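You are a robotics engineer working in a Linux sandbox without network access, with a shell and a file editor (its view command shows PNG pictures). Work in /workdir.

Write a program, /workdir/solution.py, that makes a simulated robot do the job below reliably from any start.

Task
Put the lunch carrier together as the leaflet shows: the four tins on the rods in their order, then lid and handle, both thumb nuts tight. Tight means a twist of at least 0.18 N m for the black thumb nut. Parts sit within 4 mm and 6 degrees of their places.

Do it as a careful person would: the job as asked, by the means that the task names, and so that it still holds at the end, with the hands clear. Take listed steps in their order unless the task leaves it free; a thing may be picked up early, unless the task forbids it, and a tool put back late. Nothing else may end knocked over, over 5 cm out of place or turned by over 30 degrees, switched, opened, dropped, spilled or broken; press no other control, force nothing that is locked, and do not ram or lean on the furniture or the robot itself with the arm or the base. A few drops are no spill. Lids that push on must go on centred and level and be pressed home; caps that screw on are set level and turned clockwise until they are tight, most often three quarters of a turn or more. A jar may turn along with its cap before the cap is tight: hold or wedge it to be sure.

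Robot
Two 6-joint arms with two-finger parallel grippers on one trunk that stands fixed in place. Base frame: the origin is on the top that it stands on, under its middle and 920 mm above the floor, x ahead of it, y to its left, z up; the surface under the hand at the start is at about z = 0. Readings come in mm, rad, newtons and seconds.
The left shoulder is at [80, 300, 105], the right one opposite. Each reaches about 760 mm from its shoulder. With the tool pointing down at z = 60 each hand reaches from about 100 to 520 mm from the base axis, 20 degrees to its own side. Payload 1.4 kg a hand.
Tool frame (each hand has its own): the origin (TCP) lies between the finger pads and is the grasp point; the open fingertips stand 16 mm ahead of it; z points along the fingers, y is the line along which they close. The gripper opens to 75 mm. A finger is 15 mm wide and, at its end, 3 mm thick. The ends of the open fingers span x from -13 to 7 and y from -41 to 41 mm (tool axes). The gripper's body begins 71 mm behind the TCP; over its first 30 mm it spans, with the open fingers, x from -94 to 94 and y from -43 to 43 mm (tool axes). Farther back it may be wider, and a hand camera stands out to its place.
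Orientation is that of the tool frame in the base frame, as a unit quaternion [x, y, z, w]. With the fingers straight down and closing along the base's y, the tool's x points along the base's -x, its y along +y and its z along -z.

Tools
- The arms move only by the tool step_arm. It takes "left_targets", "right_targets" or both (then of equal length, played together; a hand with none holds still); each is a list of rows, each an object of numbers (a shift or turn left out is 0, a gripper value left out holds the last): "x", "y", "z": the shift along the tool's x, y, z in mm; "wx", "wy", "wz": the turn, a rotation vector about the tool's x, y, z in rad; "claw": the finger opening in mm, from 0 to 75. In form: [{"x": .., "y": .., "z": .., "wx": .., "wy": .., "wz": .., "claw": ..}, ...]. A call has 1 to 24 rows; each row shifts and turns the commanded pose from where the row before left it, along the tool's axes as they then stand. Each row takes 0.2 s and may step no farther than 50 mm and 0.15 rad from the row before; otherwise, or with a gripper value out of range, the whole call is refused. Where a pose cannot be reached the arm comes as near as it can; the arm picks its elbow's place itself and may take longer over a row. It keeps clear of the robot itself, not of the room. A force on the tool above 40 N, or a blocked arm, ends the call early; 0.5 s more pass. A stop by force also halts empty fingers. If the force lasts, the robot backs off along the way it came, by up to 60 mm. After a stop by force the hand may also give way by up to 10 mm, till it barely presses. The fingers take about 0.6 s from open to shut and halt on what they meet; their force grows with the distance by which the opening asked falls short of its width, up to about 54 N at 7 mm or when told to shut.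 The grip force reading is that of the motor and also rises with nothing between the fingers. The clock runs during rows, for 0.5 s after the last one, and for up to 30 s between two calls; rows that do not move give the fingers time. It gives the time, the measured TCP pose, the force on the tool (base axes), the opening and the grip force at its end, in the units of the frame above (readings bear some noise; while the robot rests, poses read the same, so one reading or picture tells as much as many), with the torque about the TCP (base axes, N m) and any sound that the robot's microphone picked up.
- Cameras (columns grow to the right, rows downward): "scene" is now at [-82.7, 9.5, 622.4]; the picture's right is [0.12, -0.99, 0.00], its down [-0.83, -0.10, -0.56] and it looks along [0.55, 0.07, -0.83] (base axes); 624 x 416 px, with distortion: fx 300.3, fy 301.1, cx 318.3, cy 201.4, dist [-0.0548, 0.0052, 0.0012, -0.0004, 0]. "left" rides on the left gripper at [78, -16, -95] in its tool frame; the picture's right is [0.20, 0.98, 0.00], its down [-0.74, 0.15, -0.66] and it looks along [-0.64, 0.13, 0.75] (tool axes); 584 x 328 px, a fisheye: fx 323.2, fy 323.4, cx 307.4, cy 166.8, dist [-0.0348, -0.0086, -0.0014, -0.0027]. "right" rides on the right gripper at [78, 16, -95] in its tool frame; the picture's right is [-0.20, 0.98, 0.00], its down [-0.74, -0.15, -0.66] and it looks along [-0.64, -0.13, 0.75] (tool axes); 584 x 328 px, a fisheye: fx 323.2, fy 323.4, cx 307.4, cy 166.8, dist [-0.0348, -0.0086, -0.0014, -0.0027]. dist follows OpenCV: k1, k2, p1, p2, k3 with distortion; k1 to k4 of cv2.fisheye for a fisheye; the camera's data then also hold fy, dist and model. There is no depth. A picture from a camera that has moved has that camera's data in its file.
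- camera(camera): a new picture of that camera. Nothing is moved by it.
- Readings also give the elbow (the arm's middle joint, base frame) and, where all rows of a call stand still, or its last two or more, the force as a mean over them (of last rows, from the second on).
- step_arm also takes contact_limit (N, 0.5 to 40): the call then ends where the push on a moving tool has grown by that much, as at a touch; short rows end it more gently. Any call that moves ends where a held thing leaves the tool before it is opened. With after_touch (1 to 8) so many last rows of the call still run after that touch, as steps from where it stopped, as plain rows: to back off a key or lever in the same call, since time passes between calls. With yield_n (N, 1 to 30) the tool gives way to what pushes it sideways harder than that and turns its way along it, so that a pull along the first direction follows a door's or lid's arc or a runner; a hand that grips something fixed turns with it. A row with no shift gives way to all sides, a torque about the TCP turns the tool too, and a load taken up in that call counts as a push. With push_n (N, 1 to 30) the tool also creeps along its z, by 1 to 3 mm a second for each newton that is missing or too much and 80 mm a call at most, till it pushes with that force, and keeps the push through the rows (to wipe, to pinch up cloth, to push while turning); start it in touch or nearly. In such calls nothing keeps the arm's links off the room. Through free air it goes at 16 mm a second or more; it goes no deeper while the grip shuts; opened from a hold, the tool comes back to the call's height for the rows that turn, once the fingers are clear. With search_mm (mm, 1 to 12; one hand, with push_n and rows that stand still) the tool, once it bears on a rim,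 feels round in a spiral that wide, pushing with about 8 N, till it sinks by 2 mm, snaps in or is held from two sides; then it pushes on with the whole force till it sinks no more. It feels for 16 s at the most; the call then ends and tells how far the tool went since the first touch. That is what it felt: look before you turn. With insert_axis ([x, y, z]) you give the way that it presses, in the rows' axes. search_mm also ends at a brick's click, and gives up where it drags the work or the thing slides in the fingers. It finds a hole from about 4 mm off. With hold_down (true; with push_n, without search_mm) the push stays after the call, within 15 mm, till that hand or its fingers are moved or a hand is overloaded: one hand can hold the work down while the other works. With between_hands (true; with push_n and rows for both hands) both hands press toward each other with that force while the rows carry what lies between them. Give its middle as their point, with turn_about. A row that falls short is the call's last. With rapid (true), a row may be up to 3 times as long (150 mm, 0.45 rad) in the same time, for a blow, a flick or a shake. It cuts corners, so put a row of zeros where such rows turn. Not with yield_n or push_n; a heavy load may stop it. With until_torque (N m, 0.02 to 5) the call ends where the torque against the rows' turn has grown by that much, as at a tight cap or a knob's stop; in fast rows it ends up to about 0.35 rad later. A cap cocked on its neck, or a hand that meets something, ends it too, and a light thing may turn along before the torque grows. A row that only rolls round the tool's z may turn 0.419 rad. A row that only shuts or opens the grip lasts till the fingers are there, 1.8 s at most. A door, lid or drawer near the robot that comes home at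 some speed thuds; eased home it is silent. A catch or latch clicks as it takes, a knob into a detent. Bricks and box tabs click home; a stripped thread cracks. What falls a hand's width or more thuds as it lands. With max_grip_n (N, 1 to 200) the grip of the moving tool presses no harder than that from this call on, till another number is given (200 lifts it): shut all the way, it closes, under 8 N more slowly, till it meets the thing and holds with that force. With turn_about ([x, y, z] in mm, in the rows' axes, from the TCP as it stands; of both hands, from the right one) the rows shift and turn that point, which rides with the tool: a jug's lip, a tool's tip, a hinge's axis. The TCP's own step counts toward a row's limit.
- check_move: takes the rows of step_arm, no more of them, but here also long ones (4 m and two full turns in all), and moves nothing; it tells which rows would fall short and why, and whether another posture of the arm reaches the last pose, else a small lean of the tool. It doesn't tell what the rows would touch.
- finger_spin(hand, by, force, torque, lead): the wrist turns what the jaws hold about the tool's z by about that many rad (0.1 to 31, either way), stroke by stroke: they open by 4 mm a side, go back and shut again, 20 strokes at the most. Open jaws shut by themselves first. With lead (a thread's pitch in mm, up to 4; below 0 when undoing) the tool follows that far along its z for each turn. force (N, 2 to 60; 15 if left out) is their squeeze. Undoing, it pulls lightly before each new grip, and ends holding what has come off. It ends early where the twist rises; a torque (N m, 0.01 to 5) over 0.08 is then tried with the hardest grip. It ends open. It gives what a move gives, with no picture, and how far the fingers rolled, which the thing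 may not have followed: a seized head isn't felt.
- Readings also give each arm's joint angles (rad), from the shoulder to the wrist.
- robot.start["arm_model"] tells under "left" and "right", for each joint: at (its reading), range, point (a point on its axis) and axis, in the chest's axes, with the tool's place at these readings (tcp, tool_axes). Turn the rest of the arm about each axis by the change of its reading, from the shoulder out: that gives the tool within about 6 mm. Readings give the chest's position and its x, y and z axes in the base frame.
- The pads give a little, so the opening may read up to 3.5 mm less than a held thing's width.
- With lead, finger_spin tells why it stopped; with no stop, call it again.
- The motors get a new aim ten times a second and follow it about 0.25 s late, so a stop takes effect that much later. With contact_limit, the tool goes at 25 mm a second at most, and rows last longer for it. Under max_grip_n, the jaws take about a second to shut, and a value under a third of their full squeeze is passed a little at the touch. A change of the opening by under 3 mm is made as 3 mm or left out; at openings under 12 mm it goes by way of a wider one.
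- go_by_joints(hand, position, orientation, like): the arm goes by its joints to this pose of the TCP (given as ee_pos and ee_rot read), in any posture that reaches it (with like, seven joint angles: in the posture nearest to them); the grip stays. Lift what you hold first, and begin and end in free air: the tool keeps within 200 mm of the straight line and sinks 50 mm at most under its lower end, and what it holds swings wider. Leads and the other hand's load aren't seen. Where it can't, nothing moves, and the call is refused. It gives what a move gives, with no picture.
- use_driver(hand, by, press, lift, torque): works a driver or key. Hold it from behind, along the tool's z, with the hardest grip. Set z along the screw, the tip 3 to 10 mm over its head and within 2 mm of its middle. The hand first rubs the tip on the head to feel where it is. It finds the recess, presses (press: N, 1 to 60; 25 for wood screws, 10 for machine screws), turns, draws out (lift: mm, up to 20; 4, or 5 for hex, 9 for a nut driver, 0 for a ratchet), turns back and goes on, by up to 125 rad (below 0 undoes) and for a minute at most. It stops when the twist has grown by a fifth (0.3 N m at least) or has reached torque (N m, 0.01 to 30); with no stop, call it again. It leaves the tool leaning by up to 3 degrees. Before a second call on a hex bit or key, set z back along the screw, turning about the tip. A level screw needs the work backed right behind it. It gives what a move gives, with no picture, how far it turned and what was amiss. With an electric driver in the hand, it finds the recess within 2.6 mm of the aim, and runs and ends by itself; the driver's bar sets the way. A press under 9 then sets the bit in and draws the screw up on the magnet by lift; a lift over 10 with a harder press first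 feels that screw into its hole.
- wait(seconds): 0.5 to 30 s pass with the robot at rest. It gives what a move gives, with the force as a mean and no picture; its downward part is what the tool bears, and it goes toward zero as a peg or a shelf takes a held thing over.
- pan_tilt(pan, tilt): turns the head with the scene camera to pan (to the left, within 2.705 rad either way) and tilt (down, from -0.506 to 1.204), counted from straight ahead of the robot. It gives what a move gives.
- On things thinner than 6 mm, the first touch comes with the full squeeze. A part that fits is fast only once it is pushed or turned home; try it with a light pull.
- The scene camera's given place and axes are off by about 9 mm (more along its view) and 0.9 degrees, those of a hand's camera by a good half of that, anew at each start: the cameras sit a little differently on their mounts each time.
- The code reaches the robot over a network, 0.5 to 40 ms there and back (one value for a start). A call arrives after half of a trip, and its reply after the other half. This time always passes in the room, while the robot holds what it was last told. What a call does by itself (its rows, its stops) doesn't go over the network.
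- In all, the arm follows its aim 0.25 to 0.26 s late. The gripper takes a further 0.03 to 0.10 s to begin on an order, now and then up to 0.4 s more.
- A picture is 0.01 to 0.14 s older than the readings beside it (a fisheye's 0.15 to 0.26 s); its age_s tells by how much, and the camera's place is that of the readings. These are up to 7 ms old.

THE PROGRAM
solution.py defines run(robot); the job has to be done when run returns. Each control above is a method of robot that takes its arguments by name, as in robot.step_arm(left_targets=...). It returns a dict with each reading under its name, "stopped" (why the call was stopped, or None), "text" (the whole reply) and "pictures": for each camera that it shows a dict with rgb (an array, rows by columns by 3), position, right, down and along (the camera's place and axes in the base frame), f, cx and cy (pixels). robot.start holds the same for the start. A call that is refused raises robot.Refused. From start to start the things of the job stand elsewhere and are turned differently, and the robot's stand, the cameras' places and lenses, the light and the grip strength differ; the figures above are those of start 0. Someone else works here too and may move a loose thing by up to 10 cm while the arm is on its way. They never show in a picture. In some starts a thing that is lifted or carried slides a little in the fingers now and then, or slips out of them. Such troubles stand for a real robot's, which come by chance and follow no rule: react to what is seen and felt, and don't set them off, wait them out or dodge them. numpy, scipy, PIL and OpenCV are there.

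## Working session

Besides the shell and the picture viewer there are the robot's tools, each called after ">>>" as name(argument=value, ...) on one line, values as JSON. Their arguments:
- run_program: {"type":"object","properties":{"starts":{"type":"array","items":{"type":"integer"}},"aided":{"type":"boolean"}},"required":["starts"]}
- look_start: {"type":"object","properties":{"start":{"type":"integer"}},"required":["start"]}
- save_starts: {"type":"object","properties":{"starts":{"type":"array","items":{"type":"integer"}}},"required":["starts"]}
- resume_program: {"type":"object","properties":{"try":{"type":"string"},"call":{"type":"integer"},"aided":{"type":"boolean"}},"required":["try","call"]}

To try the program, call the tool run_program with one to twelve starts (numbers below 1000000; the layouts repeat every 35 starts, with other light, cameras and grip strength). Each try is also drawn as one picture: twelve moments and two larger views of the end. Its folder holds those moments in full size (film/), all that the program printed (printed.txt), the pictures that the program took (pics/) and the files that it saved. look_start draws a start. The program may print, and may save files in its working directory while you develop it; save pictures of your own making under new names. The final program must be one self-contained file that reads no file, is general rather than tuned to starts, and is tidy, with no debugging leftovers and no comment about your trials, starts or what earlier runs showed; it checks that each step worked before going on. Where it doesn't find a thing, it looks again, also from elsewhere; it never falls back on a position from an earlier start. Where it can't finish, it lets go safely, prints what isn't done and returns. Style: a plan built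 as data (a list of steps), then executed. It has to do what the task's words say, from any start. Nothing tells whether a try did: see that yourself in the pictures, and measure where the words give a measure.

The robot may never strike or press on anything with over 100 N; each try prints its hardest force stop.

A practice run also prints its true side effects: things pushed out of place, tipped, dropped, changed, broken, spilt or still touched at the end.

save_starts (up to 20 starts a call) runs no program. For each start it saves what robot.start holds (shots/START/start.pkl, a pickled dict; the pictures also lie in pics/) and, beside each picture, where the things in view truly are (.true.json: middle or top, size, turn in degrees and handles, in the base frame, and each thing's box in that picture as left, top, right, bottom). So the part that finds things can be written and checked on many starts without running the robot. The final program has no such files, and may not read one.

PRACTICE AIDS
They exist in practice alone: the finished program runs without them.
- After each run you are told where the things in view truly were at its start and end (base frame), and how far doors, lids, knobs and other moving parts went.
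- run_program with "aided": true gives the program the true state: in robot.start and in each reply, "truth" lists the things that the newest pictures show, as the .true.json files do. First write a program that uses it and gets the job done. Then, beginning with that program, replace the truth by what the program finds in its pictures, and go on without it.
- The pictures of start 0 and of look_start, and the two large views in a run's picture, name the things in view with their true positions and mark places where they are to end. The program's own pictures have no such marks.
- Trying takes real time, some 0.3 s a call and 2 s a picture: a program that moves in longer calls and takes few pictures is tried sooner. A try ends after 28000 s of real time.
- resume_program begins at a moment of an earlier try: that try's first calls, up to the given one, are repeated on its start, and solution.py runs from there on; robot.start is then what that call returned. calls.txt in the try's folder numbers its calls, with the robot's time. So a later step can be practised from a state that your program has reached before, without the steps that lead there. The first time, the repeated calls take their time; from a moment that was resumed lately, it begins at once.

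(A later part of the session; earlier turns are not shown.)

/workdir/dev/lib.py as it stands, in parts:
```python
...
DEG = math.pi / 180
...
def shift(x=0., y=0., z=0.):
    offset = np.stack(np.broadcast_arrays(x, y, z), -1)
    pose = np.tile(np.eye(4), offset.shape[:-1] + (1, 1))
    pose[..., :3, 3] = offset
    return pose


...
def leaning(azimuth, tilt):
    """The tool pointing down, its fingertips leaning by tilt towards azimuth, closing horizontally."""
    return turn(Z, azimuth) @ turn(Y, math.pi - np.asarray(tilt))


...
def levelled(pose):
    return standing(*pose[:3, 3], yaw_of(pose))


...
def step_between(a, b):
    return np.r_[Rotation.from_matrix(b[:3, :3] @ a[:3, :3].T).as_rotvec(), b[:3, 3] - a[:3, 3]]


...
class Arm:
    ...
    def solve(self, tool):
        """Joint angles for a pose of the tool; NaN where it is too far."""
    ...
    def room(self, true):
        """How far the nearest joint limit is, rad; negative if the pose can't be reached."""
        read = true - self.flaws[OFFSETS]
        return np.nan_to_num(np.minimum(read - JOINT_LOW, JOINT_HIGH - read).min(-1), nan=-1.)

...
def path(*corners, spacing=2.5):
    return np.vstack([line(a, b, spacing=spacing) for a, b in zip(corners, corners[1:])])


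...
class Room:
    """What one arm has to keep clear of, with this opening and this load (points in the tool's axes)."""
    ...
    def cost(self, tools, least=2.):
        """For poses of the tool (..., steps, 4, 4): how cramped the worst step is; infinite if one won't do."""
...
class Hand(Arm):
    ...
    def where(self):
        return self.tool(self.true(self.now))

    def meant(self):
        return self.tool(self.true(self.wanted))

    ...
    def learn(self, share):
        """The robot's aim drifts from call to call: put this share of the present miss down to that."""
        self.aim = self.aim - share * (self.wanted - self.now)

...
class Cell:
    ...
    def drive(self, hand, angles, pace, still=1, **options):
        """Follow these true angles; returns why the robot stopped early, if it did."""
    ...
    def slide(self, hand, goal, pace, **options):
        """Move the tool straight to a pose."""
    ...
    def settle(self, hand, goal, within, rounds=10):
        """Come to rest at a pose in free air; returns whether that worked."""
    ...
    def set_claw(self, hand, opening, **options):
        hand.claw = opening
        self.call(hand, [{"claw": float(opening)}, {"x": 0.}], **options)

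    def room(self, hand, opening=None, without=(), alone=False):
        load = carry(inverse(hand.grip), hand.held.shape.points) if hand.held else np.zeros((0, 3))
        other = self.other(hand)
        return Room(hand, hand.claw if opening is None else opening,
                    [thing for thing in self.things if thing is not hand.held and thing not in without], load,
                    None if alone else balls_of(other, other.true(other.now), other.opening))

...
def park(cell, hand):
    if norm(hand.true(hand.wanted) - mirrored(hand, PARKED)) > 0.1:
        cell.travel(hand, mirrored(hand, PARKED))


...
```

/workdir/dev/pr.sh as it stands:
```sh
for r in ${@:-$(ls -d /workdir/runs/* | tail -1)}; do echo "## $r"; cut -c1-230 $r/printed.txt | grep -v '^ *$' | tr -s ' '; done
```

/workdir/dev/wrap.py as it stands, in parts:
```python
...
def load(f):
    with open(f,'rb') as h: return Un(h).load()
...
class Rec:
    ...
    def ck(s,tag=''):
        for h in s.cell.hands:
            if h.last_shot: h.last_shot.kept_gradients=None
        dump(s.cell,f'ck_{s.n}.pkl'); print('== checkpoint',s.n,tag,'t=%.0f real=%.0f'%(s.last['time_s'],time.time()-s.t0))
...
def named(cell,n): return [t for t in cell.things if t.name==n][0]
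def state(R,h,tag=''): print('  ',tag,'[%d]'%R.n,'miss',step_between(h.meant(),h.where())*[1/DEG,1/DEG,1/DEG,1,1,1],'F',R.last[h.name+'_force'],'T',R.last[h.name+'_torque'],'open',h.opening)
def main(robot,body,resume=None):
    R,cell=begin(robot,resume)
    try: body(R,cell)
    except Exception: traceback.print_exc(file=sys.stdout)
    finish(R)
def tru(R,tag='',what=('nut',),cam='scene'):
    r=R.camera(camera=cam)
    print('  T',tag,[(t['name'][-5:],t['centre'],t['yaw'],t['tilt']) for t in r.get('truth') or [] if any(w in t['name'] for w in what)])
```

>>> resume_program(try="017_start5", call=453, aided=true)

```text
start 5: the program ran to its end; ended at 949 s after 45 calls; force stops 0; side effects: none; picture: runs/018_start5/film.png
truly, at the start (base frame, mm): lunch carrier frame middle [355.0, 94.0, 111.0], turned -6.0 degrees; blue bean tin middle [500.0, 483.0, 30.0], turned -84.0 degrees; white rice tin middle [271.0, -277.0, 30.0], turned -102.0 degrees; red stew tin middle [284.0, 464.0, 30.0], turned -87.0 degrees; green salad tin middle [403.0, 344.0, 30.0], turned -85.0 degrees; lunch carrier lid middle [448.0, -306.0, 20.0], turned -96.0 degrees; carrying handle middle [460.0, -141.0, 36.0], turned -9.0 degrees; black thumb nut middle [324.0, -105.0, 13.0], turned 81.0 degrees; black thumb nut middle [265.0, -154.0, 13.0], turned 81.0 degrees; carrier parts tray middle [379.0, -234.0, 7.0], turned -99.0 degrees; food tin tray middle [398.0, 409.0, 7.0], turned -85.0 degrees; leaflet middle [780.0, -171.0, 133.0], turned -92.0 degrees
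truly, at the end (base frame, mm): lunch carrier frame middle [356.0, 94.0, 111.0], turned -8.0 degrees; blue bean tin middle [356.0, 94.0, 32.0], turned 171.0 degrees; white rice tin middle [357.0, 93.0, 79.0], turned -8.0 degrees; red stew tin middle [357.0, 93.0, 126.0], turned 173.0 degrees; green salad tin middle [356.0, 94.0, 173.0], turned 172.0 degrees; lunch carrier lid middle [355.0, 95.0, 210.0], turned -8.0 degrees; carrying handle middle [356.0, 94.0, 240.0], turned -8.0 degrees; black thumb nut middle [276.0, 104.0, 228.0], turned 65.0 degrees; black thumb nut middle [265.0, -154.0, 13.0], turned 81.0 degrees; food tin tray middle [398.0, 409.0, 7.0], turned -85.0 degrees; carrier parts tray middle [379.0, -234.0, 7.0], turned -99.0 degrees
 0.57 [-0.4 -0.2 -3.8]
   fit#2 [493] frame (365.9 83.4 2.3 yaw 171.55 tilt 0.00) moved [ 0.  -0.  -0.1] [ 0.5 -0.9  0.1] sup 0.61 0.65 
== checkpoint 493 turned t=944 real=223
  T  [('b nut', [276.0, 104.0, 228.0], 65.0, 0), ('b nut', [265.0, -154.0, 13.0], 81.0, 0)]
  T  [('b nut', [276.0, 104.0, 228.0], 65.0, 0), ('b nut', [265.0, -154.0, 13.0], 81.0, 0)]
== checkpoint 498 open t=949 real=234
```

```bash
cd /workdir && dev/pr.sh
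```

```text
## /workdir/runs/018_start5
215.0
 fit#0 [462] first nut (285.9 96.5 229.6 yaw 31.96 tilt 0.98) moved [-0.2 -0.9 0. ] [ 1.1 -0.2 -0.1] sup 0.48 0.64 [-0. -1.2 4.5]
 fit#0 [462] frame (365.0 84.3 3.0 yaw 172.13 tilt 0.00) moved [-0. 0. 0.5] [ 0.3 -0.2 -0.1] sup 0.63 0.66 
 at3 [465] miss [-0.1 -0.02 0.29 0.12 0.72 0.13] F [-0.3, 2.3, -2.9] T [-0.06, 0.0, -0.07] open 25.5
 g0 [466] miss [-0.31 -0.17 0.38 0.78 -1.17 -0.2 ] F [2.3, -2.6, 4.1] T [0.04, 0.08, -0.08] open 25.5
 T [('b nut', [277.0, 103.0, 232.0], 117.0, 1), ('b nut', [265.0, -154.0, 13.0], 81.0, 0)]
 g-2 [468] miss [-0.35 -0.28 0.39 0.74 -0.89 0.13] F [2.4, -1.9, 5.2] T [0.02, 0.09, -0.05] open 25.5
 T [('b nut', [277.0, 103.0, 231.0], 117.0, 1), ('b nut', [265.0, -154.0, 13.0], 81.0, 0)]
 g-4 [470] miss [-0.59 -0.43 0.6 1.16 -0.12 2. ] F [-0.2, -1.7, 6.8] T [0.02, 0.13, -0.05] open 25.5
 T [('b nut', [277.0, 104.0, 231.0], 117.0, 2), ('b nut', [265.0, -154.0, 13.0], 81.0, 0)]
 g-6 [472] miss [-0.71 -0.52 0.64 1.1 0.18 3.55] F [0.1, -1.7, 7.0] T [-0.07, 0.03, -0.06] open 25.5
 T [('b nut', [276.0, 104.0, 231.0], 117.0, 2), ('b nut', [265.0, -154.0, 13.0], 81.0, 0)]
 fit#1 [480] first nut (286.9 96.1 221.6 yaw 32.42 tilt 0.49) moved [ 0.2 0.9 -0. ] [-0. 0. 0.8] sup 0.46 0.54 [-0.6 -0.2 -2.6]
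 fit#1 [480] frame (365.4 84.3 2.3 yaw 171.62 tilt 0.00) moved [ 0. 0. -0.5] [ 0.4 -0. -0.8] sup 0.58 0.65 
== checkpoint 480 pressed t=920 real=111
 a202 [481] miss [-0.47 -0.67 -0.15 0.37 0.2 2.86] F [-2.1, -0.9, 10.0] T [0.12, 0.06, 0.07] open 25.5
 T [('b nut', [276.0, 104.0, 228.0], 100.0, 0), ('b nut', [265.0, -154.0, 13.0], 81.0, 0)]
 a184 [483] miss [-0.43 -0.65 -0.07 0.35 0.69 2.47] F [-3.8, 0.2, 8.8] T [0.24, -0.13, 0.06] open 25.5
 T [('b nut', [276.0, 104.0, 228.0], 82.0, 0), ('b nut', [265.0, -154.0, 13.0], 81.0, 0)]
 a166 [485] miss [-0.44 -0.39 0.5 -0.2 0.47 2.82] F [-2.3, 2.3, 5.6] T [0.06, -0.08, 0.09] open 25.3
 T [('b nut', [276.0, 104.0, 228.0], 65.0, 0), ('b nut', [265.0, -154.0, 13.0], 81.0, 0)]
 fit#2 [493] first nut (287.2 95.3 220.5 yaw -23.21 tilt 0.87) moved [1. 1.3 0. ] [ 0.7 -1.1 -0.4] sup 0.63 0.57 [-0.4 -0.2 -3.8]
 fit#2 [493] frame (365.9 83.4 2.3 yaw 171.55 tilt 0.00) moved [ 0. -0. -0.1] [ 0.5 -0.9 0.1] sup 0.61 0.65 
== checkpoint 493 turned t=944 real=223
 T [('b nut', [276.0, 104.0, 228.0], 65.0, 0), ('b nut', [265.0, -154.0, 13.0], 81.0, 0)]
 T [('b nut', [276.0, 104.0, 228.0], 65.0, 0), ('b nut', [265.0, -154.0, 13.0], 81.0, 0)]
== checkpoint 498 open t=949 real=234
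```

```bash
cd /workdir && cat > solution.py <<'EOF'
import sys; sys.path.insert(0,'/workdir/dev')
from wrap import *
def body(R,cell):
    L,Rh=cell.hands; frame=cell.frame; hand=L; nut=cell.named('first nut')
    seat,places,side=cell.keep
    park(cell,Rh)
    P=levelled(nut.pose)[:3,3].copy()
    AZ=np.arange(-180,180,5); room=Room(hand,38,[t for t in cell.things if t is not nut])
    def at(az,ti,dz=0): return shift(*P)@shift(z=13.5+dz)@leaning(az*DEG,ti*DEG)@shift(z=-9)
    for ti in (40,55,70,85):
        ok=np.isfinite(room.cost(at(AZ,ti+0*AZ)[:,None],4)); print(ti,AZ[ok].min(),AZ[ok].max(),ok.sum())
    ti=60; ok=np.isfinite(room.cost(at(AZ,ti+0*AZ)[:,None],4)); lo,hi=AZ[ok].min()+5,AZ[ok].max()-5; print(lo,hi)
    def arc(a,b,pace=16,**kw):
        x=np.linspace(a,b,30); return cell.drive(hand,hand.solve(at(x,ti+0*x)),pace,**kw)
    az=np.degrees(math.atan2(hand.where()[1,2],hand.where()[0,2])); print(az)
    hand.claw=38
    cell.slide(hand,at(az,ti),8)
    arc(az,hi,24); 
    for k in range(16):
        hand.learn(0.7); cell.settle(hand,at(hi,ti),1.5,rounds=3)
        cell.set_claw(hand,0,max_grip_n=15); state(R,hand,'shut')
        arc(hi,lo,16,still=2); state(R,hand,'end'); tru(R,cam='left')
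        m=step_between(hand.meant(),hand.where())
        if abs(m[2])>3*DEG: break
        cell.set_claw(hand,38)
        R.ck('stroke%d'%k)
        arc(lo,hi,24)
def run(robot): main(robot,body,('018_start5',498))
EOF
```

```text
(no output)
```

>>> resume_program(try="018_start5", call=498, aided=true)

```text
start 5: the program ran to its end; ended at 1301 s after 141 calls; force stops 0; side effects: none; picture: runs/019_start5/film.png
truly, at the start (base frame, mm): lunch carrier frame middle [355.0, 94.0, 111.0], turned -6.0 degrees; blue bean tin middle [500.0, 483.0, 30.0], turned -84.0 degrees; white rice tin middle [271.0, -277.0, 30.0], turned -102.0 degrees; red stew tin middle [284.0, 464.0, 30.0], turned -87.0 degrees; green salad tin middle [403.0, 344.0, 30.0], turned -85.0 degrees; lunch carrier lid middle [448.0, -306.0, 20.0], turned -96.0 degrees; carrying handle middle [460.0, -141.0, 36.0], turned -9.0 degrees; black thumb nut middle [324.0, -105.0, 13.0], turned 81.0 degrees; black thumb nut middle [265.0, -154.0, 13.0], turned 81.0 degrees; carrier parts tray middle [379.0, -234.0, 7.0], turned -99.0 degrees; food tin tray middle [398.0, 409.0, 7.0], turned -85.0 degrees; leaflet middle [780.0, -171.0, 133.0], turned -92.0 degrees
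truly, at the end (base frame, mm): lunch carrier frame middle [355.0, 94.0, 111.0], turned -8.0 degrees; blue bean tin middle [355.0, 94.0, 32.0], turned 171.0 degrees; white rice tin middle [356.0, 93.0, 79.0], turned -8.0 degrees; red stew tin middle [356.0, 93.0, 126.0], turned 173.0 degrees; green salad tin middle [356.0, 94.0, 173.0], turned 172.0 degrees; lunch carrier lid middle [355.0, 95.0, 210.0], turned -8.0 degrees; carrying handle middle [356.0, 94.0, 240.0], turned -8.0 degrees; black thumb nut middle [276.0, 104.0, 224.0], turned -166.0 degrees; black thumb nut middle [265.0, -154.0, 13.0], turned 81.0 degrees; food tin tray middle [398.0, 409.0, 7.0], turned -85.0 degrees; carrier parts tray middle [379.0, -234.0, 7.0], turned -99.0 degrees
]
== checkpoint 629 stroke14 t=1274 real=894
   shut [633] miss [-0.16  0.12  0.5  -0.09 -0.35 -0.19] F [1.2, 4.4, -0.4] T [-0.04, 0.06, -0.04] open 25.8
   end [635] miss [ 0.35  0.48  0.67 -1.12  1.31 -0.24] F [-4.8, -3.5, -0.3] T [0.15, 0.06, 0.12] open 25.8
  T  [('b nut', [276.0, 104.0, 224.0], -166.0, 0), ('b nut', [265.0, -154.0, 13.0], 81.0, 0)]
== checkpoint 637 stroke15 t=1294 real=944
```

```bash
cd /workdir && dev/pr.sh | sed "s/, ('b nut', .265.*//"
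```

```text
## /workdir/runs/019_start5
40 -95 10 22
55 -100 15 24
70 -100 15 19
85 -95 10 11
-95 10
-68.50210037533675
 shut [504] miss [ 0.02 0. 0.63 0.16 -0.49 -0.49] F [2.7, 4.4, 0.2] T [0.03, 0.06, -0.04] open 26.2
 end [506] miss [ 0.65 0.68 1.01 -1.02 0.98 -0.64] F [-3.9, -2.9, 1.2] T [0.13, 0.12, 0.08] open 26.2
 T [('b nut', [276.0, 104.0, 228.0], -40.0, 0)
== checkpoint 508 stroke0 t=979 real=73
 shut [514] miss [-0.23 0.13 0.31 -0.6 -0.6 -1.48] F [-0.2, -1.0, 0.5] T [-0.14, 0.06, -0.08] open 26.2
 end [516] miss [ 0.28 0.69 0.54 -0.85 1.96 -1.63] F [-4.2, -1.7, -0.7] T [0.09, 0.05, 0.05] open 26.0
 T [('b nut', [276.0, 104.0, 228.0], -142.0, 0)
== checkpoint 518 stroke1 t=1001 real=123
 shut [522] miss [-0.28 -0.01 0.61 0.28 0.12 0. ] F [0.7, 0.2, -0.1] T [-0.08, -0.05, 0.0] open 26.5
 end [524] miss [ 0.38 0.84 0.61 -0.98 1.05 -0.12] F [-3.7, 0.0, 0.2] T [0.14, 0.13, 0.11] open 26.5
 T [('b nut', [276.0, 104.0, 228.0], 113.0, 0)
== checkpoint 526 stroke2 t=1022 real=177
 shut [532] miss [ 0.02 -0.04 -0.5 -1.03 -0.74 -0.06] F [0.3, 4.4, -0.1] T [-0.02, -0.01, -0.05] open 26.0
 end [534] miss [-0.38 0.71 0.32 -1.63 0.74 0.1 ] F [-3.1, -1.4, -0.3] T [0.03, 0.09, 0.06] open 25.8
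 T [('b nut', [276.0, 104.0, 227.0], 11.0, 0)
== checkpoint 536 stroke3 t=1044 real=246
 shut [540] miss [-0.28 -0.32 0.24 0.22 -0.22 0.13] F [1.4, -5.7, 3.3] T [0.05, 0.17, 0.03] open 26.2
 end [542] miss [ 0.19 0.53 0.34 -0.82 0.87 -0.18] F [-4.8, -2.4, -1.0] T [0.14, 0.13, 0.1] open 26.2
 T [('b nut', [276.0, 104.0, 227.0], -94.0, 0)
== checkpoint 544 stroke4 t=1064 real=302
 shut [548] miss [-0.35 -0.11 0.43 -0.38 -0.53 -0.14] F [0.2, -2.1, 1.6] T [0.03, 0.14, -0.05] open 25.8
 end [550] miss [ 0.48 0.31 0.58 -1.34 1.2 -0.29] F [-3.2, -0.6, 0.1] T [0.05, 0.09, 0.09] open 25.8
 T [('b nut', [276.0, 104.0, 227.0], 161.0, 0)
== checkpoint 552 stroke5 t=1085 real=357
 shut [558] miss [-0.52 -0.02 0.26 -0.45 0.18 0.63] F [0.9, -4.7, 1.7] T [0.08, 0.09, 0.02] open 26.2
 end [560] miss [-0.34 0.93 0.27 -2.04 -0.02 -0.4 ] F [-3.4, -0.3, 0.8] T [0.07, 0.06, 0.08] open 26.2
 T [('b nut', [276.0, 104.0, 226.0], 58.0, 0)
== checkpoint 562 stroke6 t=1108 real=423
 shut [566] miss [-0.12 0.21 0.37 0.29 -0.48 -0.39] F [-0.8, 2.1, -0.3] T [-0.08, 0.01, 0.02] open 25.8
 end [568] miss [ 0.34 0.7 0.58 -1.03 0.78 -0.44] F [-4.2, -0.6, 0.4] T [0.16, 0.11, 0.12] open 25.8
 T [('b nut', [276.0, 104.0, 226.0], -48.0, 0)
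== checkpoint 570 stroke7 t=1128 real=484
 shut [574] miss [-0.78 -0.04 0.69 0.04 -0.89 -0.23] F [0.7, 4.4, 1.4] T [-0.11, 0.05, -0.09] open 26.5
 end [576] miss [ 0.14 0.82 0.77 -1.32 0.64 -0.82] F [-2.3, -0.5, -0.4] T [0.12, 0.08, 0.1] open 26.5
 T [('b nut', [276.0, 104.0, 226.0], -152.0, 0)
== checkpoint 578 stroke8 t=1148 real=539
 shut [584] miss [-0.46 -0.16 -0.02 -0.52 -0.4 0.49] F [1.2, 0.0, -0.2] T [0.07, -0.07, 0.02] open 25.5
 end [586] miss [ 0.05 0.69 0.37 -1.92 -0.26 0.11] F [-2.5, 0.1, 0.9] T [0.13, 0.06, 0.08] open 25.5
 T [('b nut', [276.0, 104.0, 226.0], 103.0, 0)
== checkpoint 588 stroke9 t=1170 real=600
 shut [592] miss [ 0.07 0.16 0.28 -0.1 -0.39 0.58] F [-0.7, 3.6, 0.2] T [-0.07, 0.06, -0.07] open 26.2
 end [594] miss [ 0.05 0.67 0.38 -0.86 1.69 -0.16] F [-4.5, -1.5, -0.1] T [0.05, 0.1, 0.08] open 26.2
 T [('b nut', [276.0, 104.0, 225.0], -1.0, 0)
== checkpoint 596 stroke10 t=1191 real=654
 shut [601] miss [-0.06 -0.32 0.02 1.21 -0.38 1.62] F [-0.3, -2.2, 0.9] T [-0.01, 0.05, 0.05] open 25.5
 end [603] miss [-0.3 0.24 0.28 -1.2 -0.53 1.6 ] F [-4.8, -3.0, 0.8] T [0.1, 0.07, 0.09] open 25.5
 T [('b nut', [276.0, 104.0, 225.0], -106.0, 0)
== checkpoint 605 stroke11 t=1212 real=714
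 shut [609] miss [-0.58 -0.11 0.4 -0.69 -1.08 -0.57] F [0.8, 2.1, -1.0] T [-0.02, 0.01, -0.01] open 26.2
 end [611] miss [ 0.33 0.7 0.61 -1.32 0.73 -0.7 ] F [-4.3, -1.7, 0.0] T [0.05, -0.02, 0.07] open 26.2
 T [('b nut', [276.0, 104.0, 225.0], 150.0, 0)
== checkpoint 613 stroke12 t=1233 real=775
 shut [617] miss [-0.41 -0.08 0.68 0.3 0.17 0.31] F [0.7, 4.7, 0.4] T [-0.07, 0.02, -0.06] open 25.8
 end [619] miss [ 0.21 0.86 0.61 -1.18 0.74 -0.17] F [-4.2, -1.7, 0.5] T [0.14, 0.03, 0.08] open 25.8
 T [('b nut', [276.0, 104.0, 224.0], 44.0, 0)
== checkpoint 621 stroke13 t=1253 real=835
 shut [625] miss [-0.58 0.07 0.49 0.15 -0.3 0.16] F [-0.9, -1.6, 0.4] T [-0.01, 0.03, 0.01] open 26.0
 end [627] miss [-0.04 0.69 0.37 -1.39 0.51 0.19] F [0.9, -1.1, 0.9] T [0.1, 0.06, 0.1] open 26.0
 T [('b nut', [276.0, 104.0, 224.0], -60.0, 0)
== checkpoint 629 stroke14 t=1274 real=894
 shut [633] miss [-0.16 0.12 0.5 -0.09 -0.35 -0.19] F [1.2, 4.4, -0.4] T [-0.04, 0.06, -0.04] open 25.8
 end [635] miss [ 0.35 0.48 0.67 -1.12 1.31 -0.24] F [-4.8, -3.5, -0.3] T [0.15, 0.06, 0.12] open 25.8
 T [('b nut', [276.0, 104.0, 224.0], -166.0, 0)
== checkpoint 637 stroke15 t=1294 real=944
```

```bash
cd /workdir && cat > solution.py <<'EOF'
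import sys; sys.path.insert(0,'/workdir/dev')
from wrap import *
def body(R,cell):
    L,Rh=cell.hands; frame=cell.frame; hand=L; nut=cell.named('first nut')
    P=levelled(nut.pose)[:3,3].copy()
    def at(az,ti,dz=-2): return shift(*P)@shift(z=13.5+dz)@leaning(az*DEG,ti*DEG)@shift(z=-9)
    ti=60; lo,hi=-95,10
    def arc(a,b,pace=16,**kw):
        x=np.linspace(a,b,30); return cell.drive(hand,hand.solve(at(x,ti+0*x)),pace,**kw)
    arc(lo,hi,45)
    for k in range(4):
        hand.learn(0.7); cell.settle(hand,at(hi,ti),1.5,rounds=3)
        cell.set_claw(hand,0,max_grip_n=15); state(R,hand,'shut'); print(R.last['left_gripper_force'])
        for a in np.arange(hi,lo,-21):
            arc(a,a-21,30,still=2); state(R,hand,'%d'%(a-21)); tru(R,what=('nut','handle'),cam='left')
            m=step_between(hand.meant(),hand.where())
            if abs(m[2])>2*DEG: R.ck('tight'); return
        cell.set_claw(hand,38)
        R.ck('stroke%d'%k)
        arc(lo,hi,45)
def run(robot): main(robot,body,('019_start5',637))
EOF
```

```text
(no output)
```

>>> resume_program(try="019_start5", call=637, aided=true)

```text
start 5: the program ran to its end; ended at 1371 s after 57 calls; force stops 0; side effects: none; picture: runs/020_start5/film.png
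truly, at the start (base frame, mm): lunch carrier frame middle [355.0, 94.0, 111.0], turned -6.0 degrees; blue bean tin middle [500.0, 483.0, 30.0], turned -84.0 degrees; white rice tin middle [271.0, -277.0, 30.0], turned -102.0 degrees; red stew tin middle [284.0, 464.0, 30.0], turned -87.0 degrees; green salad tin middle [403.0, 344.0, 30.0], turned -85.0 degrees; lunch carrier lid middle [448.0, -306.0, 20.0], turned -96.0 degrees; carrying handle middle [460.0, -141.0, 36.0], turned -9.0 degrees; black thumb nut middle [324.0, -105.0, 13.0], turned 81.0 degrees; black thumb nut middle [265.0, -154.0, 13.0], turned 81.0 degrees; carrier parts tray middle [379.0, -234.0, 7.0], turned -99.0 degrees; food tin tray middle [398.0, 409.0, 7.0], turned -85.0 degrees; leaflet middle [780.0, -171.0, 133.0], turned -92.0 degrees
truly, at the end (base frame, mm): lunch carrier frame middle [355.0, 94.0, 111.0], turned -8.0 degrees; blue bean tin middle [355.0, 94.0, 32.0], turned 171.0 degrees; white rice tin middle [356.0, 93.0, 79.0], turned -8.0 degrees; red stew tin middle [356.0, 93.0, 126.0], turned 173.0 degrees; green salad tin middle [356.0, 95.0, 173.0], turned 172.0 degrees; lunch carrier lid middle [355.0, 95.0, 210.0], turned -8.0 degrees; carrying handle middle [356.0, 94.0, 240.0], turned -8.0 degrees; black thumb nut middle [276.0, 105.0, 223.0], turned -161.0 degrees; black thumb nut middle [265.0, -154.0, 13.0], turned 81.0 degrees; food tin tray middle [398.0, 409.0, 7.0], turned -85.0 degrees; carrier parts tray middle [379.0, -234.0, 7.0], turned -99.0 degrees
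0, 94.0, 240.0], -8.0, 0), ('b nut', [276.0, 105.0, 223.0], -149.0, 0), ('b nut', [265.0, -154.0, 13.0], 81.0, 0)]
   -95 [691] miss [ 0.15  0.42  0.63 -1.6   1.28 -0.18] F [-2.5, -1.4, 0.4] T [0.1, 0.13, 0.09] open 25.8
  T  [('andle', [356.0, 94.0, 240.0], -8.0, 0), ('b nut', [276.0, 105.0, 223.0], -170.0, 0), ('b nut', [265.0, -154.0, 13.0], 81.0, 0)]
== checkpoint 693 stroke3 t=1367 real=190
```

```bash
cd /workdir; dev/pr.sh | sed "s/, ('b nut', .265[^)]*)//"
```

```text
## /workdir/runs/020_start5
 shut [640] miss [-0.74 -0.29 0.84 0.26 -0.37 0.6 ] F [2.8, -0.7, 0.4] T [0.01, 0.04, 0.02] open 26.0
13.3
 -11 [641] miss [-0.53 -0.04 0.99 -0.29 -0.25 0.83] F [-0.6, -2.1, 1.7] T [-0.1, 0.01, 0.11] open 25.8
 T [('andle', [356.0, 94.0, 240.0], -8.0, 0), ('b nut', [276.0, 104.0, 224.0], -177.0, 0)]
 -32 [643] miss [-0.37 0.29 0.54 -0.21 -0.17 0.84] F [-2.5, 0.1, 0.5] T [-0.22, -0.02, 0.13] open 25.8
 T [('andle', [356.0, 94.0, 240.0], -8.0, 0), ('b nut', [276.0, 104.0, 224.0], 162.0, 0)]
 -53 [645] miss [-0.14 0.25 0.86 -0.81 0.2 0.54] F [-2.8, 1.6, 1.3] T [-0.19, 0.03, 0.1] open 25.8
 T [('andle', [356.0, 94.0, 240.0], -8.0, 0), ('b nut', [276.0, 104.0, 224.0], 142.0, 0)]
 -74 [647] miss [-0.01 0.8 0.91 -1.05 0.48 0.45] F [-2.4, 0.5, 0.1] T [-0.06, 0.08, 0.14] open 25.8
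 T [('andle', [356.0, 94.0, 240.0], -8.0, 0), ('b nut', [276.0, 104.0, 224.0], 121.0, 0)]
 -95 [649] miss [ 0.47 0.99 0.88 -1.72 0.23 0.4 ] F [-4.2, -1.2, -0.2] T [0.11, 0.13, 0.11] open 25.8
 T [('andle', [356.0, 94.0, 240.0], -8.0, 0), ('b nut', [276.0, 104.0, 224.0], 101.0, 0)]
== checkpoint 651 stroke0 t=1313 real=54
 shut [654] miss [ 0.02 0.04 0.85 0.51 -0.63 -0.14] F [0.6, 5.2, -0.1] T [-0.13, 0.01, -0.1] open 26.2
12.4
 -11 [655] miss [-0.22 -0.06 0.53 0.46 0.19 0.64] F [-2.1, -3.5, 2.6] T [-0.09, -0.03, 0.1] open 26.0
 T [('andle', [356.0, 94.0, 240.0], -8.0, 0), ('b nut', [276.0, 104.0, 223.0], 88.0, 0)]
 -32 [657] miss [-0.16 0.16 0.8 -0.1 -0.77 0.8 ] F [-0.5, -0.8, 2.3] T [-0.07, 0.14, 0.13] open 26.0
 T [('andle', [356.0, 94.0, 240.0], -8.0, 0), ('b nut', [276.0, 104.0, 223.0], 69.0, 0)]
 -53 [659] miss [-0.27 0.43 0.89 -0.44 -1.1 0.56] F [-3.5, 0.8, 0.5] T [-0.17, -0.02, 0.1] open 25.8
 T [('andle', [356.0, 94.0, 240.0], -8.0, 0), ('b nut', [276.0, 104.0, 223.0], 51.0, 0)]
 -74 [661] miss [-0.16 0.67 0.9 -0.68 -0.45 0.61] F [-3.3, -2.3, -0.1] T [-0.06, 0.08, 0.15] open 25.8
 T [('andle', [356.0, 94.0, 240.0], -8.0, 0), ('b nut', [276.0, 104.0, 223.0], 31.0, 0)]
 -95 [663] miss [-0.06 0.68 0.89 -1.4 -0.32 0.52] F [-4.6, -3.1, -0.5] T [0.08, 0.07, 0.13] open 25.8
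 T [('andle', [356.0, 94.0, 240.0], -8.0, 0), ('b nut', [276.0, 104.0, 223.0], 11.0, 0)]
== checkpoint 665 stroke1 t=1331 real=98
 shut [668] miss [-0.43 -0.02 0.59 -0.25 -0.51 0.27] F [0.5, -4.1, 3.9] T [0.01, 0.15, -0.08] open 26.0
13.6
 -11 [669] miss [-0.45 -0.23 0.5 -0.64 -0.36 0.83] F [0.9, -3.2, 0.3] T [-0.04, 0.01, 0.11] open 25.8
 T [('andle', [356.0, 94.0, 240.0], -8.0, 0), ('b nut', [276.0, 104.0, 223.0], 0.0, 0)]
 -32 [671] miss [-0.66 0.06 0.7 -0.89 0.25 0.88] F [1.0, -2.3, 2.7] T [-0.08, 0.15, 0.14] open 25.8
 T [('andle', [356.0, 94.0, 240.0], -8.0, 0), ('b nut', [276.0, 104.0, 223.0], -19.0, 0)]
 -53 [673] miss [-0.33 0.47 0.88 -0.86 0.34 0.36] F [-2.9, 0.8, -0.6] T [-0.17, 0.03, 0.07] open 25.8
 T [('andle', [356.0, 94.0, 240.0], -8.0, 0), ('b nut', [276.0, 104.0, 223.0], -39.0, 0)]
 -74 [675] miss [-0.72 0.67 0.66 -1.08 0.82 0.15] F [-2.9, -0.2, 0.2] T [-0.08, 0.08, 0.12] open 25.8
 T [('andle', [356.0, 94.0, 240.0], -8.0, 0), ('b nut', [276.0, 104.0, 223.0], -60.0, 0)]
 -95 [677] miss [-0.02 0.68 0.81 -1.53 1.01 -0.24] F [-3.9, -2.2, -0.5] T [0.05, 0.14, 0.07] open 25.8
 T [('andle', [356.0, 94.0, 240.0], -8.0, 0), ('b nut', [276.0, 104.0, 223.0], -79.0, 0)]
== checkpoint 679 stroke2 t=1349 real=136
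 shut [682] miss [-0.47 -0.09 0.73 0.13 0.58 -0.86] F [-0.5, -3.9, 1.8] T [-0.07, 0.04, 0.0] open 26.2
12.7
 -11 [683] miss [-0.13 0.03 0.25 -0.07 0.78 -0.06] F [0.8, -4.3, 1.1] T [0.0, 0.02, 0.14] open 26.0
 T [('andle', [356.0, 94.0, 240.0], -8.0, 0), ('b nut', [276.0, 105.0, 223.0], -92.0, 0)]
 -32 [685] miss [-0.18 -0.11 0.42 -0.52 0.21 0.49] F [1.9, -4.0, 2.1] T [-0.03, 0.14, 0.11] open 26.0
 T [('andle', [356.0, 94.0, 240.0], -8.0, 0), ('b nut', [276.0, 105.0, 223.0], -110.0, 0)]
 -53 [687] miss [-0. 0.3 0.87 -0.86 0.73 0.2 ] F [-2.1, -0.7, -0.2] T [-0.13, 0.04, 0.12] open 25.8
 T [('andle', [356.0, 94.0, 240.0], -8.0, 0), ('b nut', [276.0, 105.0, 223.0], -129.0, 0)]
 -74 [689] miss [-0.06 0.73 0.91 -1.27 0.87 -0.28] F [-0.7, -2.5, 0.3] T [-0.03, 0.07, 0.14] open 25.8
 T [('andle', [356.0, 94.0, 240.0], -8.0, 0), ('b nut', [276.0, 105.0, 223.0], -149.0, 0)]
 -95 [691] miss [ 0.15 0.42 0.63 -1.6 1.28 -0.18] F [-2.5, -1.4, 0.4] T [0.1, 0.13, 0.09] open 25.8
 T [('andle', [356.0, 94.0, 240.0], -8.0, 0), ('b nut', [276.0, 105.0, 223.0], -170.0, 0)]
== checkpoint 693 stroke3 t=1367 real=190
```

```bash
cd /workdir && cat > solution.py <<'EOF'
import sys; sys.path.insert(0,'/workdir/dev')
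from wrap import *
def body(R,cell):
    L,Rh=cell.hands; frame=cell.frame; hand=L; nut=cell.named('first nut')
    P=levelled(nut.pose)[:3,3].copy()
    def at(az,ti,dz=-4): return shift(*P)@shift(z=13.5+dz)@leaning(az*DEG,ti*DEG)@shift(z=-9)
    ti=60; lo,hi=-95,10
    def arc(a,b,pace=16,**kw):
        x=np.linspace(a,b,30); return cell.drive(hand,hand.solve(at(x,ti+0*x)),pace,**kw)
    hand.claw=42
    arc(lo,hi,45); n=0
    for k in range(16):
        hand.learn(0.7); cell.settle(hand,at(hi,ti),2,rounds=2)
        cell.set_claw(hand,0,max_grip_n=15)
        arc(hi,lo,45,still=3); state(R,hand,'end'); tru(R,what=('nut','handle'),cam='left')
        m=step_between(hand.meant(),hand.where())
        cell.set_claw(hand,42)
        R.ck('stroke%d'%k)
        n+=abs(m[2])>1.6*DEG
        if n>=2: break
        arc(lo,hi,45)
def run(robot): main(robot,body,('019_start5',637))
EOF
```

```text
(no output)
```

>>> resume_program(try="019_start5", call=637, aided=true)

```text
start 5: the program ran to its end; ended at 1505 s after 102 calls; force stops 0; side effects: lc handle is still touched; lc nut0 is still touched; picture: runs/021_start5/film.png
truly, at the start (base frame, mm): lunch carrier frame middle [355.0, 94.0, 111.0], turned -6.0 degrees; blue bean tin middle [500.0, 483.0, 30.0], turned -84.0 degrees; white rice tin middle [271.0, -277.0, 30.0], turned -102.0 degrees; red stew tin middle [284.0, 464.0, 30.0], turned -87.0 degrees; green salad tin middle [403.0, 344.0, 30.0], turned -85.0 degrees; lunch carrier lid middle [448.0, -306.0, 20.0], turned -96.0 degrees; carrying handle middle [460.0, -141.0, 36.0], turned -9.0 degrees; black thumb nut middle [324.0, -105.0, 13.0], turned 81.0 degrees; black thumb nut middle [265.0, -154.0, 13.0], turned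 81.0 degrees; carrier parts tray middle [379.0, -234.0, 7.0], turned -99.0 degrees; food tin tray middle [398.0, 409.0, 7.0], turned -85.0 degrees; leaflet middle [780.0, -171.0, 133.0], turned -92.0 degrees
truly, at the end (base frame, mm): lunch carrier frame middle [343.0, 105.0, 111.0], turned -12.0 degrees; blue bean tin middle [344.0, 105.0, 32.0], turned 167.0 degrees; white rice tin middle [345.0, 104.0, 79.0], turned -12.0 degrees; red stew tin middle [344.0, 104.0, 126.0], turned 169.0 degrees; green salad tin middle [345.0, 105.0, 173.0], turned 168.0 degrees; lunch carrier lid middle [343.0, 104.0, 212.0], turned -12.0 degrees; carrying handle middle [342.0, 103.0, 242.0], turned -12.0 degrees; black thumb nut middle [265.0, 121.0, 221.0], turned -130.0 degrees; black thumb nut middle [265.0, -154.0, 13.0], turned 81.0 degrees; food tin tray middle [398.0, 409.0, 7.0], turned -85.0 degrees; carrier parts tray middle [379.0, -234.0, 7.0], turned -99.0 degrees
22.0, 221.0], -119.0, 0), ('b nut', [265.0, -154.0, 13.0], 81.0, 0)]
== checkpoint 732 stroke14 t=1486 real=464
   end [737] miss [-0.94  0.09 -2.62  0.65  2.34 -1.07] F [2.0, 1.2, 10.9] T [0.09, -0.19, 0.01] open 0.0
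  T  [('andle', [338.0, 105.0, 247.0], -12.0, 8), ('b nut', [265.0, 121.0, 221.0], -129.0, 0), ('b nut', [265.0, -154.0, 13.0], 81.0, 0)]
== checkpoint 739 stroke15 t=1505 real=536
```

```bash
cd /workdir; dev/pr.sh | sed "s/, ('b nut', .265[^)]*)//"
```

```text
## /workdir/runs/021_start5
 end [641] miss [-0.31 0.79 0.32 -1.48 -0.17 0.21] F [-3.4, -2.7, -0.4] T [0.12, 0.15, 0.09] open 25.8
 T [('andle', [356.0, 94.0, 240.0], -8.0, 0), ('b nut', [276.0, 105.0, 224.0], 100.0, 0)]
== checkpoint 643 stroke0 t=1306 real=27
 end [647] miss [ 0.15 0.93 0.68 -1.75 1.11 0.31] F [-4.2, -1.6, 0.4] T [0.13, 0.04, 0.04] open 25.8
 T [('andle', [355.0, 94.0, 240.0], -9.0, 0), ('b nut', [275.0, 106.0, 223.0], 11.0, 0)]
== checkpoint 649 stroke1 t=1318 real=53
 end [653] miss [-0.25 0.65 0.26 -2.13 0.52 -0.04] F [-4.9, -4.1, 0.6] T [0.1, 0.08, 0.1] open 25.8
 T [('andle', [354.0, 94.0, 240.0], -9.0, 0), ('b nut', [275.0, 106.0, 223.0], -80.0, 0)]
== checkpoint 655 stroke2 t=1330 real=79
 end [659] miss [-0.03 1.12 0.19 -2.4 0.44 -0.42] F [-4.6, -2.6, 0.4] T [0.11, 0.05, 0.1] open 25.8
 T [('andle', [354.0, 94.0, 240.0], -9.0, 0), ('b nut', [275.0, 106.0, 223.0], -171.0, 0)]
== checkpoint 661 stroke3 t=1342 real=104
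 end [665] miss [-0.13 0.57 0.51 -2.48 1.63 -0.08] F [-5.0, -4.1, -0.5] T [0.11, 0.08, 0.08] open 25.8
 T [('andle', [353.0, 95.0, 240.0], -9.0, 1), ('b nut', [274.0, 107.0, 223.0], 101.0, 0)]
== checkpoint 667 stroke4 t=1354 real=132
 end [671] miss [-0.29 1.21 0.31 -2.31 0.84 -0.15] F [-5.1, -3.9, 0.2] T [0.07, 0.1, 0.1] open 26.0
 T [('andle', [352.0, 95.0, 242.0], -9.0, 2), ('b nut', [274.0, 107.0, 222.0], 10.0, 0)]
== checkpoint 673 stroke5 t=1366 real=158
 end [677] miss [-0.04 1.29 0.2 -2.44 1.25 -0.42] F [-6.1, -4.8, -1.0] T [0.09, 0.06, 0.13] open 26.0
 T [('andle', [351.0, 95.0, 243.0], -9.0, 3), ('b nut', [274.0, 108.0, 222.0], -81.0, 0)]
== checkpoint 679 stroke6 t=1378 real=184
 end [683] miss [ 0.54 1.32 0.46 -2.73 1.23 -0.52] F [-4.3, -1.8, 0.1] T [0.08, 0.06, 0.1] open 25.8
 T [('andle', [350.0, 94.0, 244.0], -9.0, 5), ('b nut', [274.0, 108.0, 222.0], -169.0, 0)]
== checkpoint 685 stroke7 t=1391 real=215
 end [690] miss [-0.28 1.13 0.44 -2.7 0.36 0.76] F [-3.5, -2.2, 0.3] T [0.1, 0.06, 0.11] open 25.5
 T [('andle', [349.0, 94.0, 245.0], -9.0, 6), ('b nut', [274.0, 108.0, 222.0], 101.0, 0)]
== checkpoint 692 stroke8 t=1404 real=247
 end [696] miss [ 0.36 1.31 0.44 -2.59 0.39 -1.04] F [-5.7, -3.0, -0.3] T [0.15, 0.03, 0.1] open 25.8
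 T [('andle', [348.0, 94.0, 247.0], -10.0, 7), ('b nut', [274.0, 108.0, 221.0], 11.0, 0)]
== checkpoint 698 stroke9 t=1416 real=280
 end [702] miss [ 0.21 0.98 0.54 -2.68 0.32 -0.61] F [-4.9, -2.1, 0.3] T [0.15, -0.02, 0.15] open 26.0
 T [('andle', [347.0, 94.0, 248.0], -10.0, 8), ('b nut', [274.0, 108.0, 221.0], -73.0, 0)]
== checkpoint 704 stroke10 t=1427 real=313
 end [709] miss [-0.34 1.33 0.15 -2.86 -2. 0.36] F [-5.7, -5.2, -1.2] T [0.07, 0.0, 0.28] open 25.8
 T [('andle', [347.0, 96.0, 248.0], -11.0, 8), ('b nut', [274.0, 111.0, 221.0], -128.0, 0)]
== checkpoint 711 stroke11 t=1440 real=349
 end [716] miss [-0.93 2.11 -0.16 -4.61 -3.47 -1.1 ] F [-4.0, -3.2, 0.2] T [-0.06, 0.19, 0.04] open 24.6
 T [('andle', [346.0, 97.0, 247.0], -13.0, 8), ('b nut', [273.0, 114.0, 221.0], -130.0, 0)]
== checkpoint 718 stroke12 t=1454 real=386
 end [723] miss [ -4.24 -0.71 -3.78 2.93 -11.35 -0.94] F [5.8, 0.6, 12.9] T [0.1, -0.19, -0.01] open 0.0
 T [('andle', [345.0, 97.0, 248.0], -13.0, 8), ('b nut', [273.0, 114.0, 221.0], -130.0, 0)]
== checkpoint 725 stroke13 t=1472 real=433
 [730] ['stopped in row 16 (left hand): the held thing left the tool; the commanded pose is now the measured one']
 end [730] miss [0. 0. 0. 0. 0. 0.] F [-0.7, -0.2, -1.1] T [0.02, 0.02, -0.01] open 0.0
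 T [('andle', [339.0, 107.0, 248.0], -11.0, 8), ('b nut', [266.0, 122.0, 221.0], -119.0, 0)]
== checkpoint 732 stroke14 t=1486 real=464
 end [737] miss [-0.94 0.09 -2.62 0.65 2.34 -1.07] F [2.0, 1.2, 10.9] T [0.09, -0.19, 0.01] open 0.0
 T [('andle', [338.0, 105.0, 247.0], -12.0, 8), ('b nut', [265.0, -154.0, 13.0], 81.0, 0)]
== checkpoint 739 stroke15 t=1505 real=536
```

View /workdir/runs/021_start5/film.png

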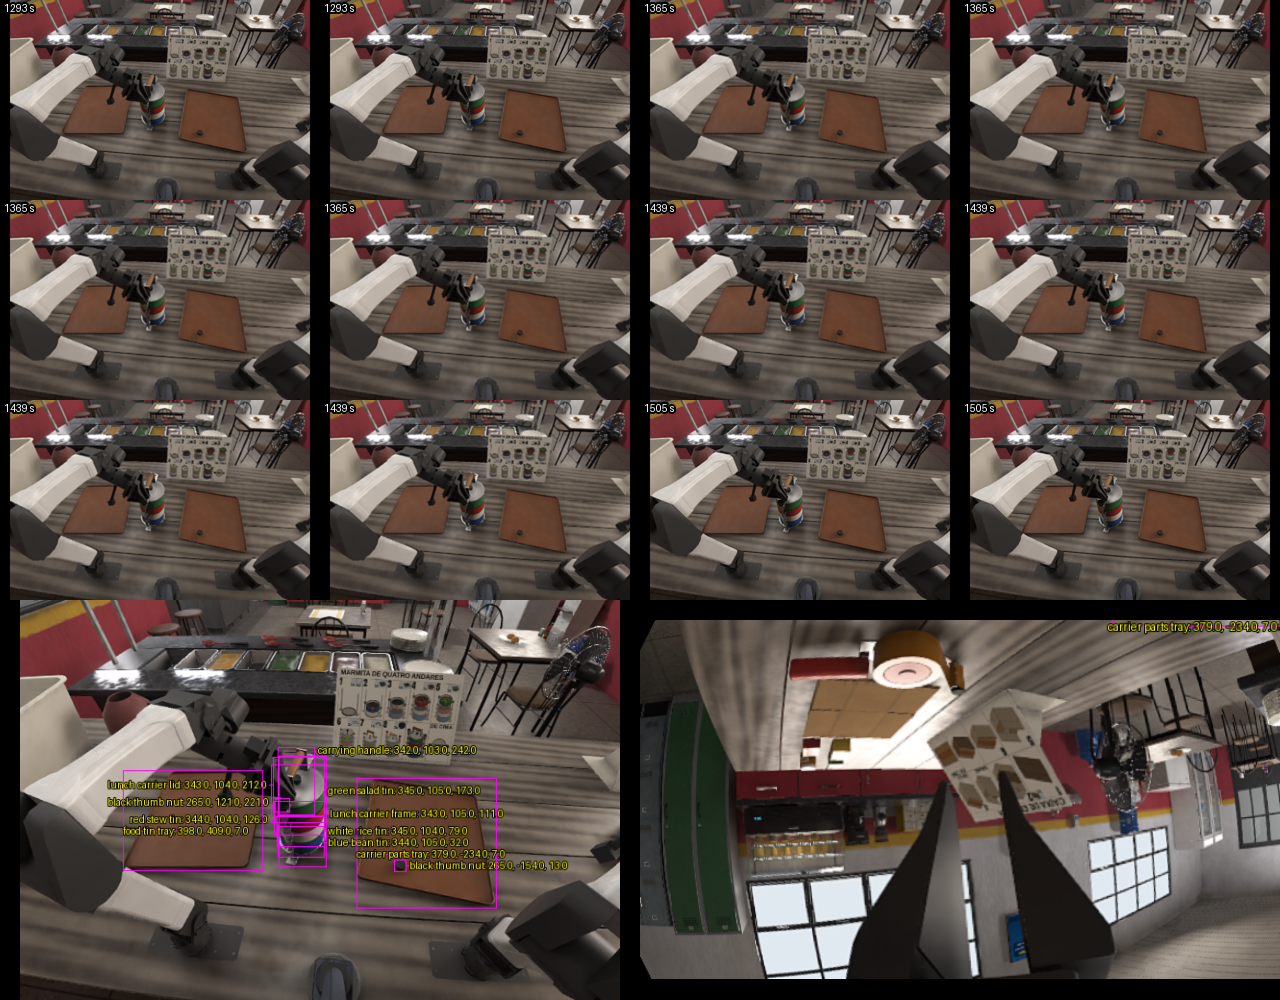

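```bash
cd /workdir && ls runs/021_start5/film runs/021_start5/pics | head -50; tail -3 runs/021_start5/calls.txt | cut -c1-300; for d in runs/00[1-9]*; do echo $d $(stat -c '%y' $d/solution.py | cut -c12-19) $(stat -c '%y' $d/printed.txt | cut -c12-19) $(grep -o 'real=[0-9]*' $d/printed.txt | tail -1); done
```

```text
runs/021_start5/film:
00_1293s.png
01_1293s.png
02_1365s.png
03_1365s.png
04_1365s.png
05_1365s.png
06_1439s.png
07_1439s.png
08_1439s.png
09_1439s.png
10_1505s.png
11_1505s.png

runs/021_start5/pics:
704_left.json
704_left.png
710_left.json
710_left.png
716_left.json
716_left.png
722_left.json
722_left.png
728_left.json
728_left.png
735_left.json
735_left.png
741_left.json
741_left.png
747_left.json
747_left.png
754_left.json
754_left.png
760_left.json
760_left.png
766_left.json
766_left.png
774_left.json
774_left.png
781_left.json
781_left.png
788_left.json
788_left.png
795_left.json
795_left.png
802_left.json
802_left.png
737 1499.2 s step_arm
738 1499.3 s camera
739 1505.0 s step_arm
runs/002_start1
runs/004_start0 15:08:32 15:09:11
runs/005_start3 15:13:04 15:22:26
runs/005_start42 15:13:03 15:22:38
runs/005_start5 15:13:04 15:22:36
runs/006_start23 15:27:40 15:29:09
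runs/007_start3 15:31:14 15:32:44
runs/008_start3 15:33:46 15:35:02
runs/009_start0 16:06:30 16:08:28
runs/009_start22 16:06:27 16:08:27
runs/009_start29 16:06:14 16:08:14
runs/009_start3 16:06:13 16:08:15
runs/009_start5 16:06:12 16:08:16
runs/009_start7 16:06:13 16:06:14stat: cannot statx 'runs/002_start1/solution.py': No such file or directory
stat: cannot statx 'runs/002_start1/printed.txt': No such file or directory
grep: runs/002_start1/printed.txt: No such file or directory
```

```bash
cd /workdir && python3 - <<'EOF'
import cv2,numpy as np,glob
f=['runs/021_start5/pics/%d_left.png'%n for n in (704,728,747,766)]
ims=[cv2.resize(cv2.imread(x)[0:260,140:480],None,fx=2.6,fy=2.6,interpolation=cv2.INTER_CUBIC)[::-1,::-1] for x in f]
ims=[(255*(i/255.)**0.7).astype(np.uint8) for i in ims]
cv2.imwrite('dev/m1.png',np.vstack([np.hstack(ims[:2]),np.hstack(ims[2:])]))
EOF
python3 - <<'EOF'
import sys; sys.path.insert(0,'/workdir/dev')
from wrap import *
L=load('/workdir/runs/021_start5/log.pkl')['log']
for n,name,kw,r,st in L:
    if name=='camera' and n in(642,666,684,703):
        print(n,[(t['name'][-6:],t['centre'],t['tilt'],t['foot_top_z']) for t in r['truth'] if any(w in t['name'] for w in ('nut','handle','lid','green'))])
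EOF
```

```text
642 [('ad tin', [356.0, 95.0, 173.0], 0, [147.0, 199.0]), ('er lid', [355.0, 95.0, 210.0], 0, [194.0, 225.0]), ('handle', [356.0, 94.0, 240.0], 0, [208.0, 271.0]), ('mb nut', [276.0, 105.0, 224.0], 0, [215.0, 232.0]), ('mb nut', [265.0, -154.0, 13.0], 0, [4.0, 22.0])]
666 [('ad tin', [354.0, 95.0, 173.0], 0, [147.0, 199.0]), ('er lid', [353.0, 95.0, 210.0], 1, [194.0, 227.0]), ('handle', [353.0, 95.0, 240.0], 1, [208.0, 273.0]), ('mb nut', [274.0, 107.0, 223.0], 0, [214.0, 231.0]), ('mb nut', [265.0, -154.0, 13.0], 0, [4.0, 22.0])]
684 [('ad tin', [354.0, 95.0, 173.0], 0, [147.0, 199.0]), ('er lid', [352.0, 95.0, 214.0], 5, [191.0, 237.0]), ('handle', [350.0, 94.0, 244.0], 5, [205.0, 283.0]), ('mb nut', [274.0, 108.0, 222.0], 0, [213.0, 231.0]), ('mb nut', [265.0, -154.0, 13.0], 0, [4.0, 22.0])]
703 [('ad tin', [354.0, 95.0, 173.0], 0, [147.0, 199.0]), ('er lid', [351.0, 94.0, 218.0], 8, [189.0, 246.0]), ('handle', [347.0, 94.0, 248.0], 8, [203.0, 292.0]), ('mb nut', [274.0, 108.0, 221.0], 0, [212.0, 230.0]), ('mb nut', [265.0, -154.0, 13.0], 0, [4.0, 22.0])]
```

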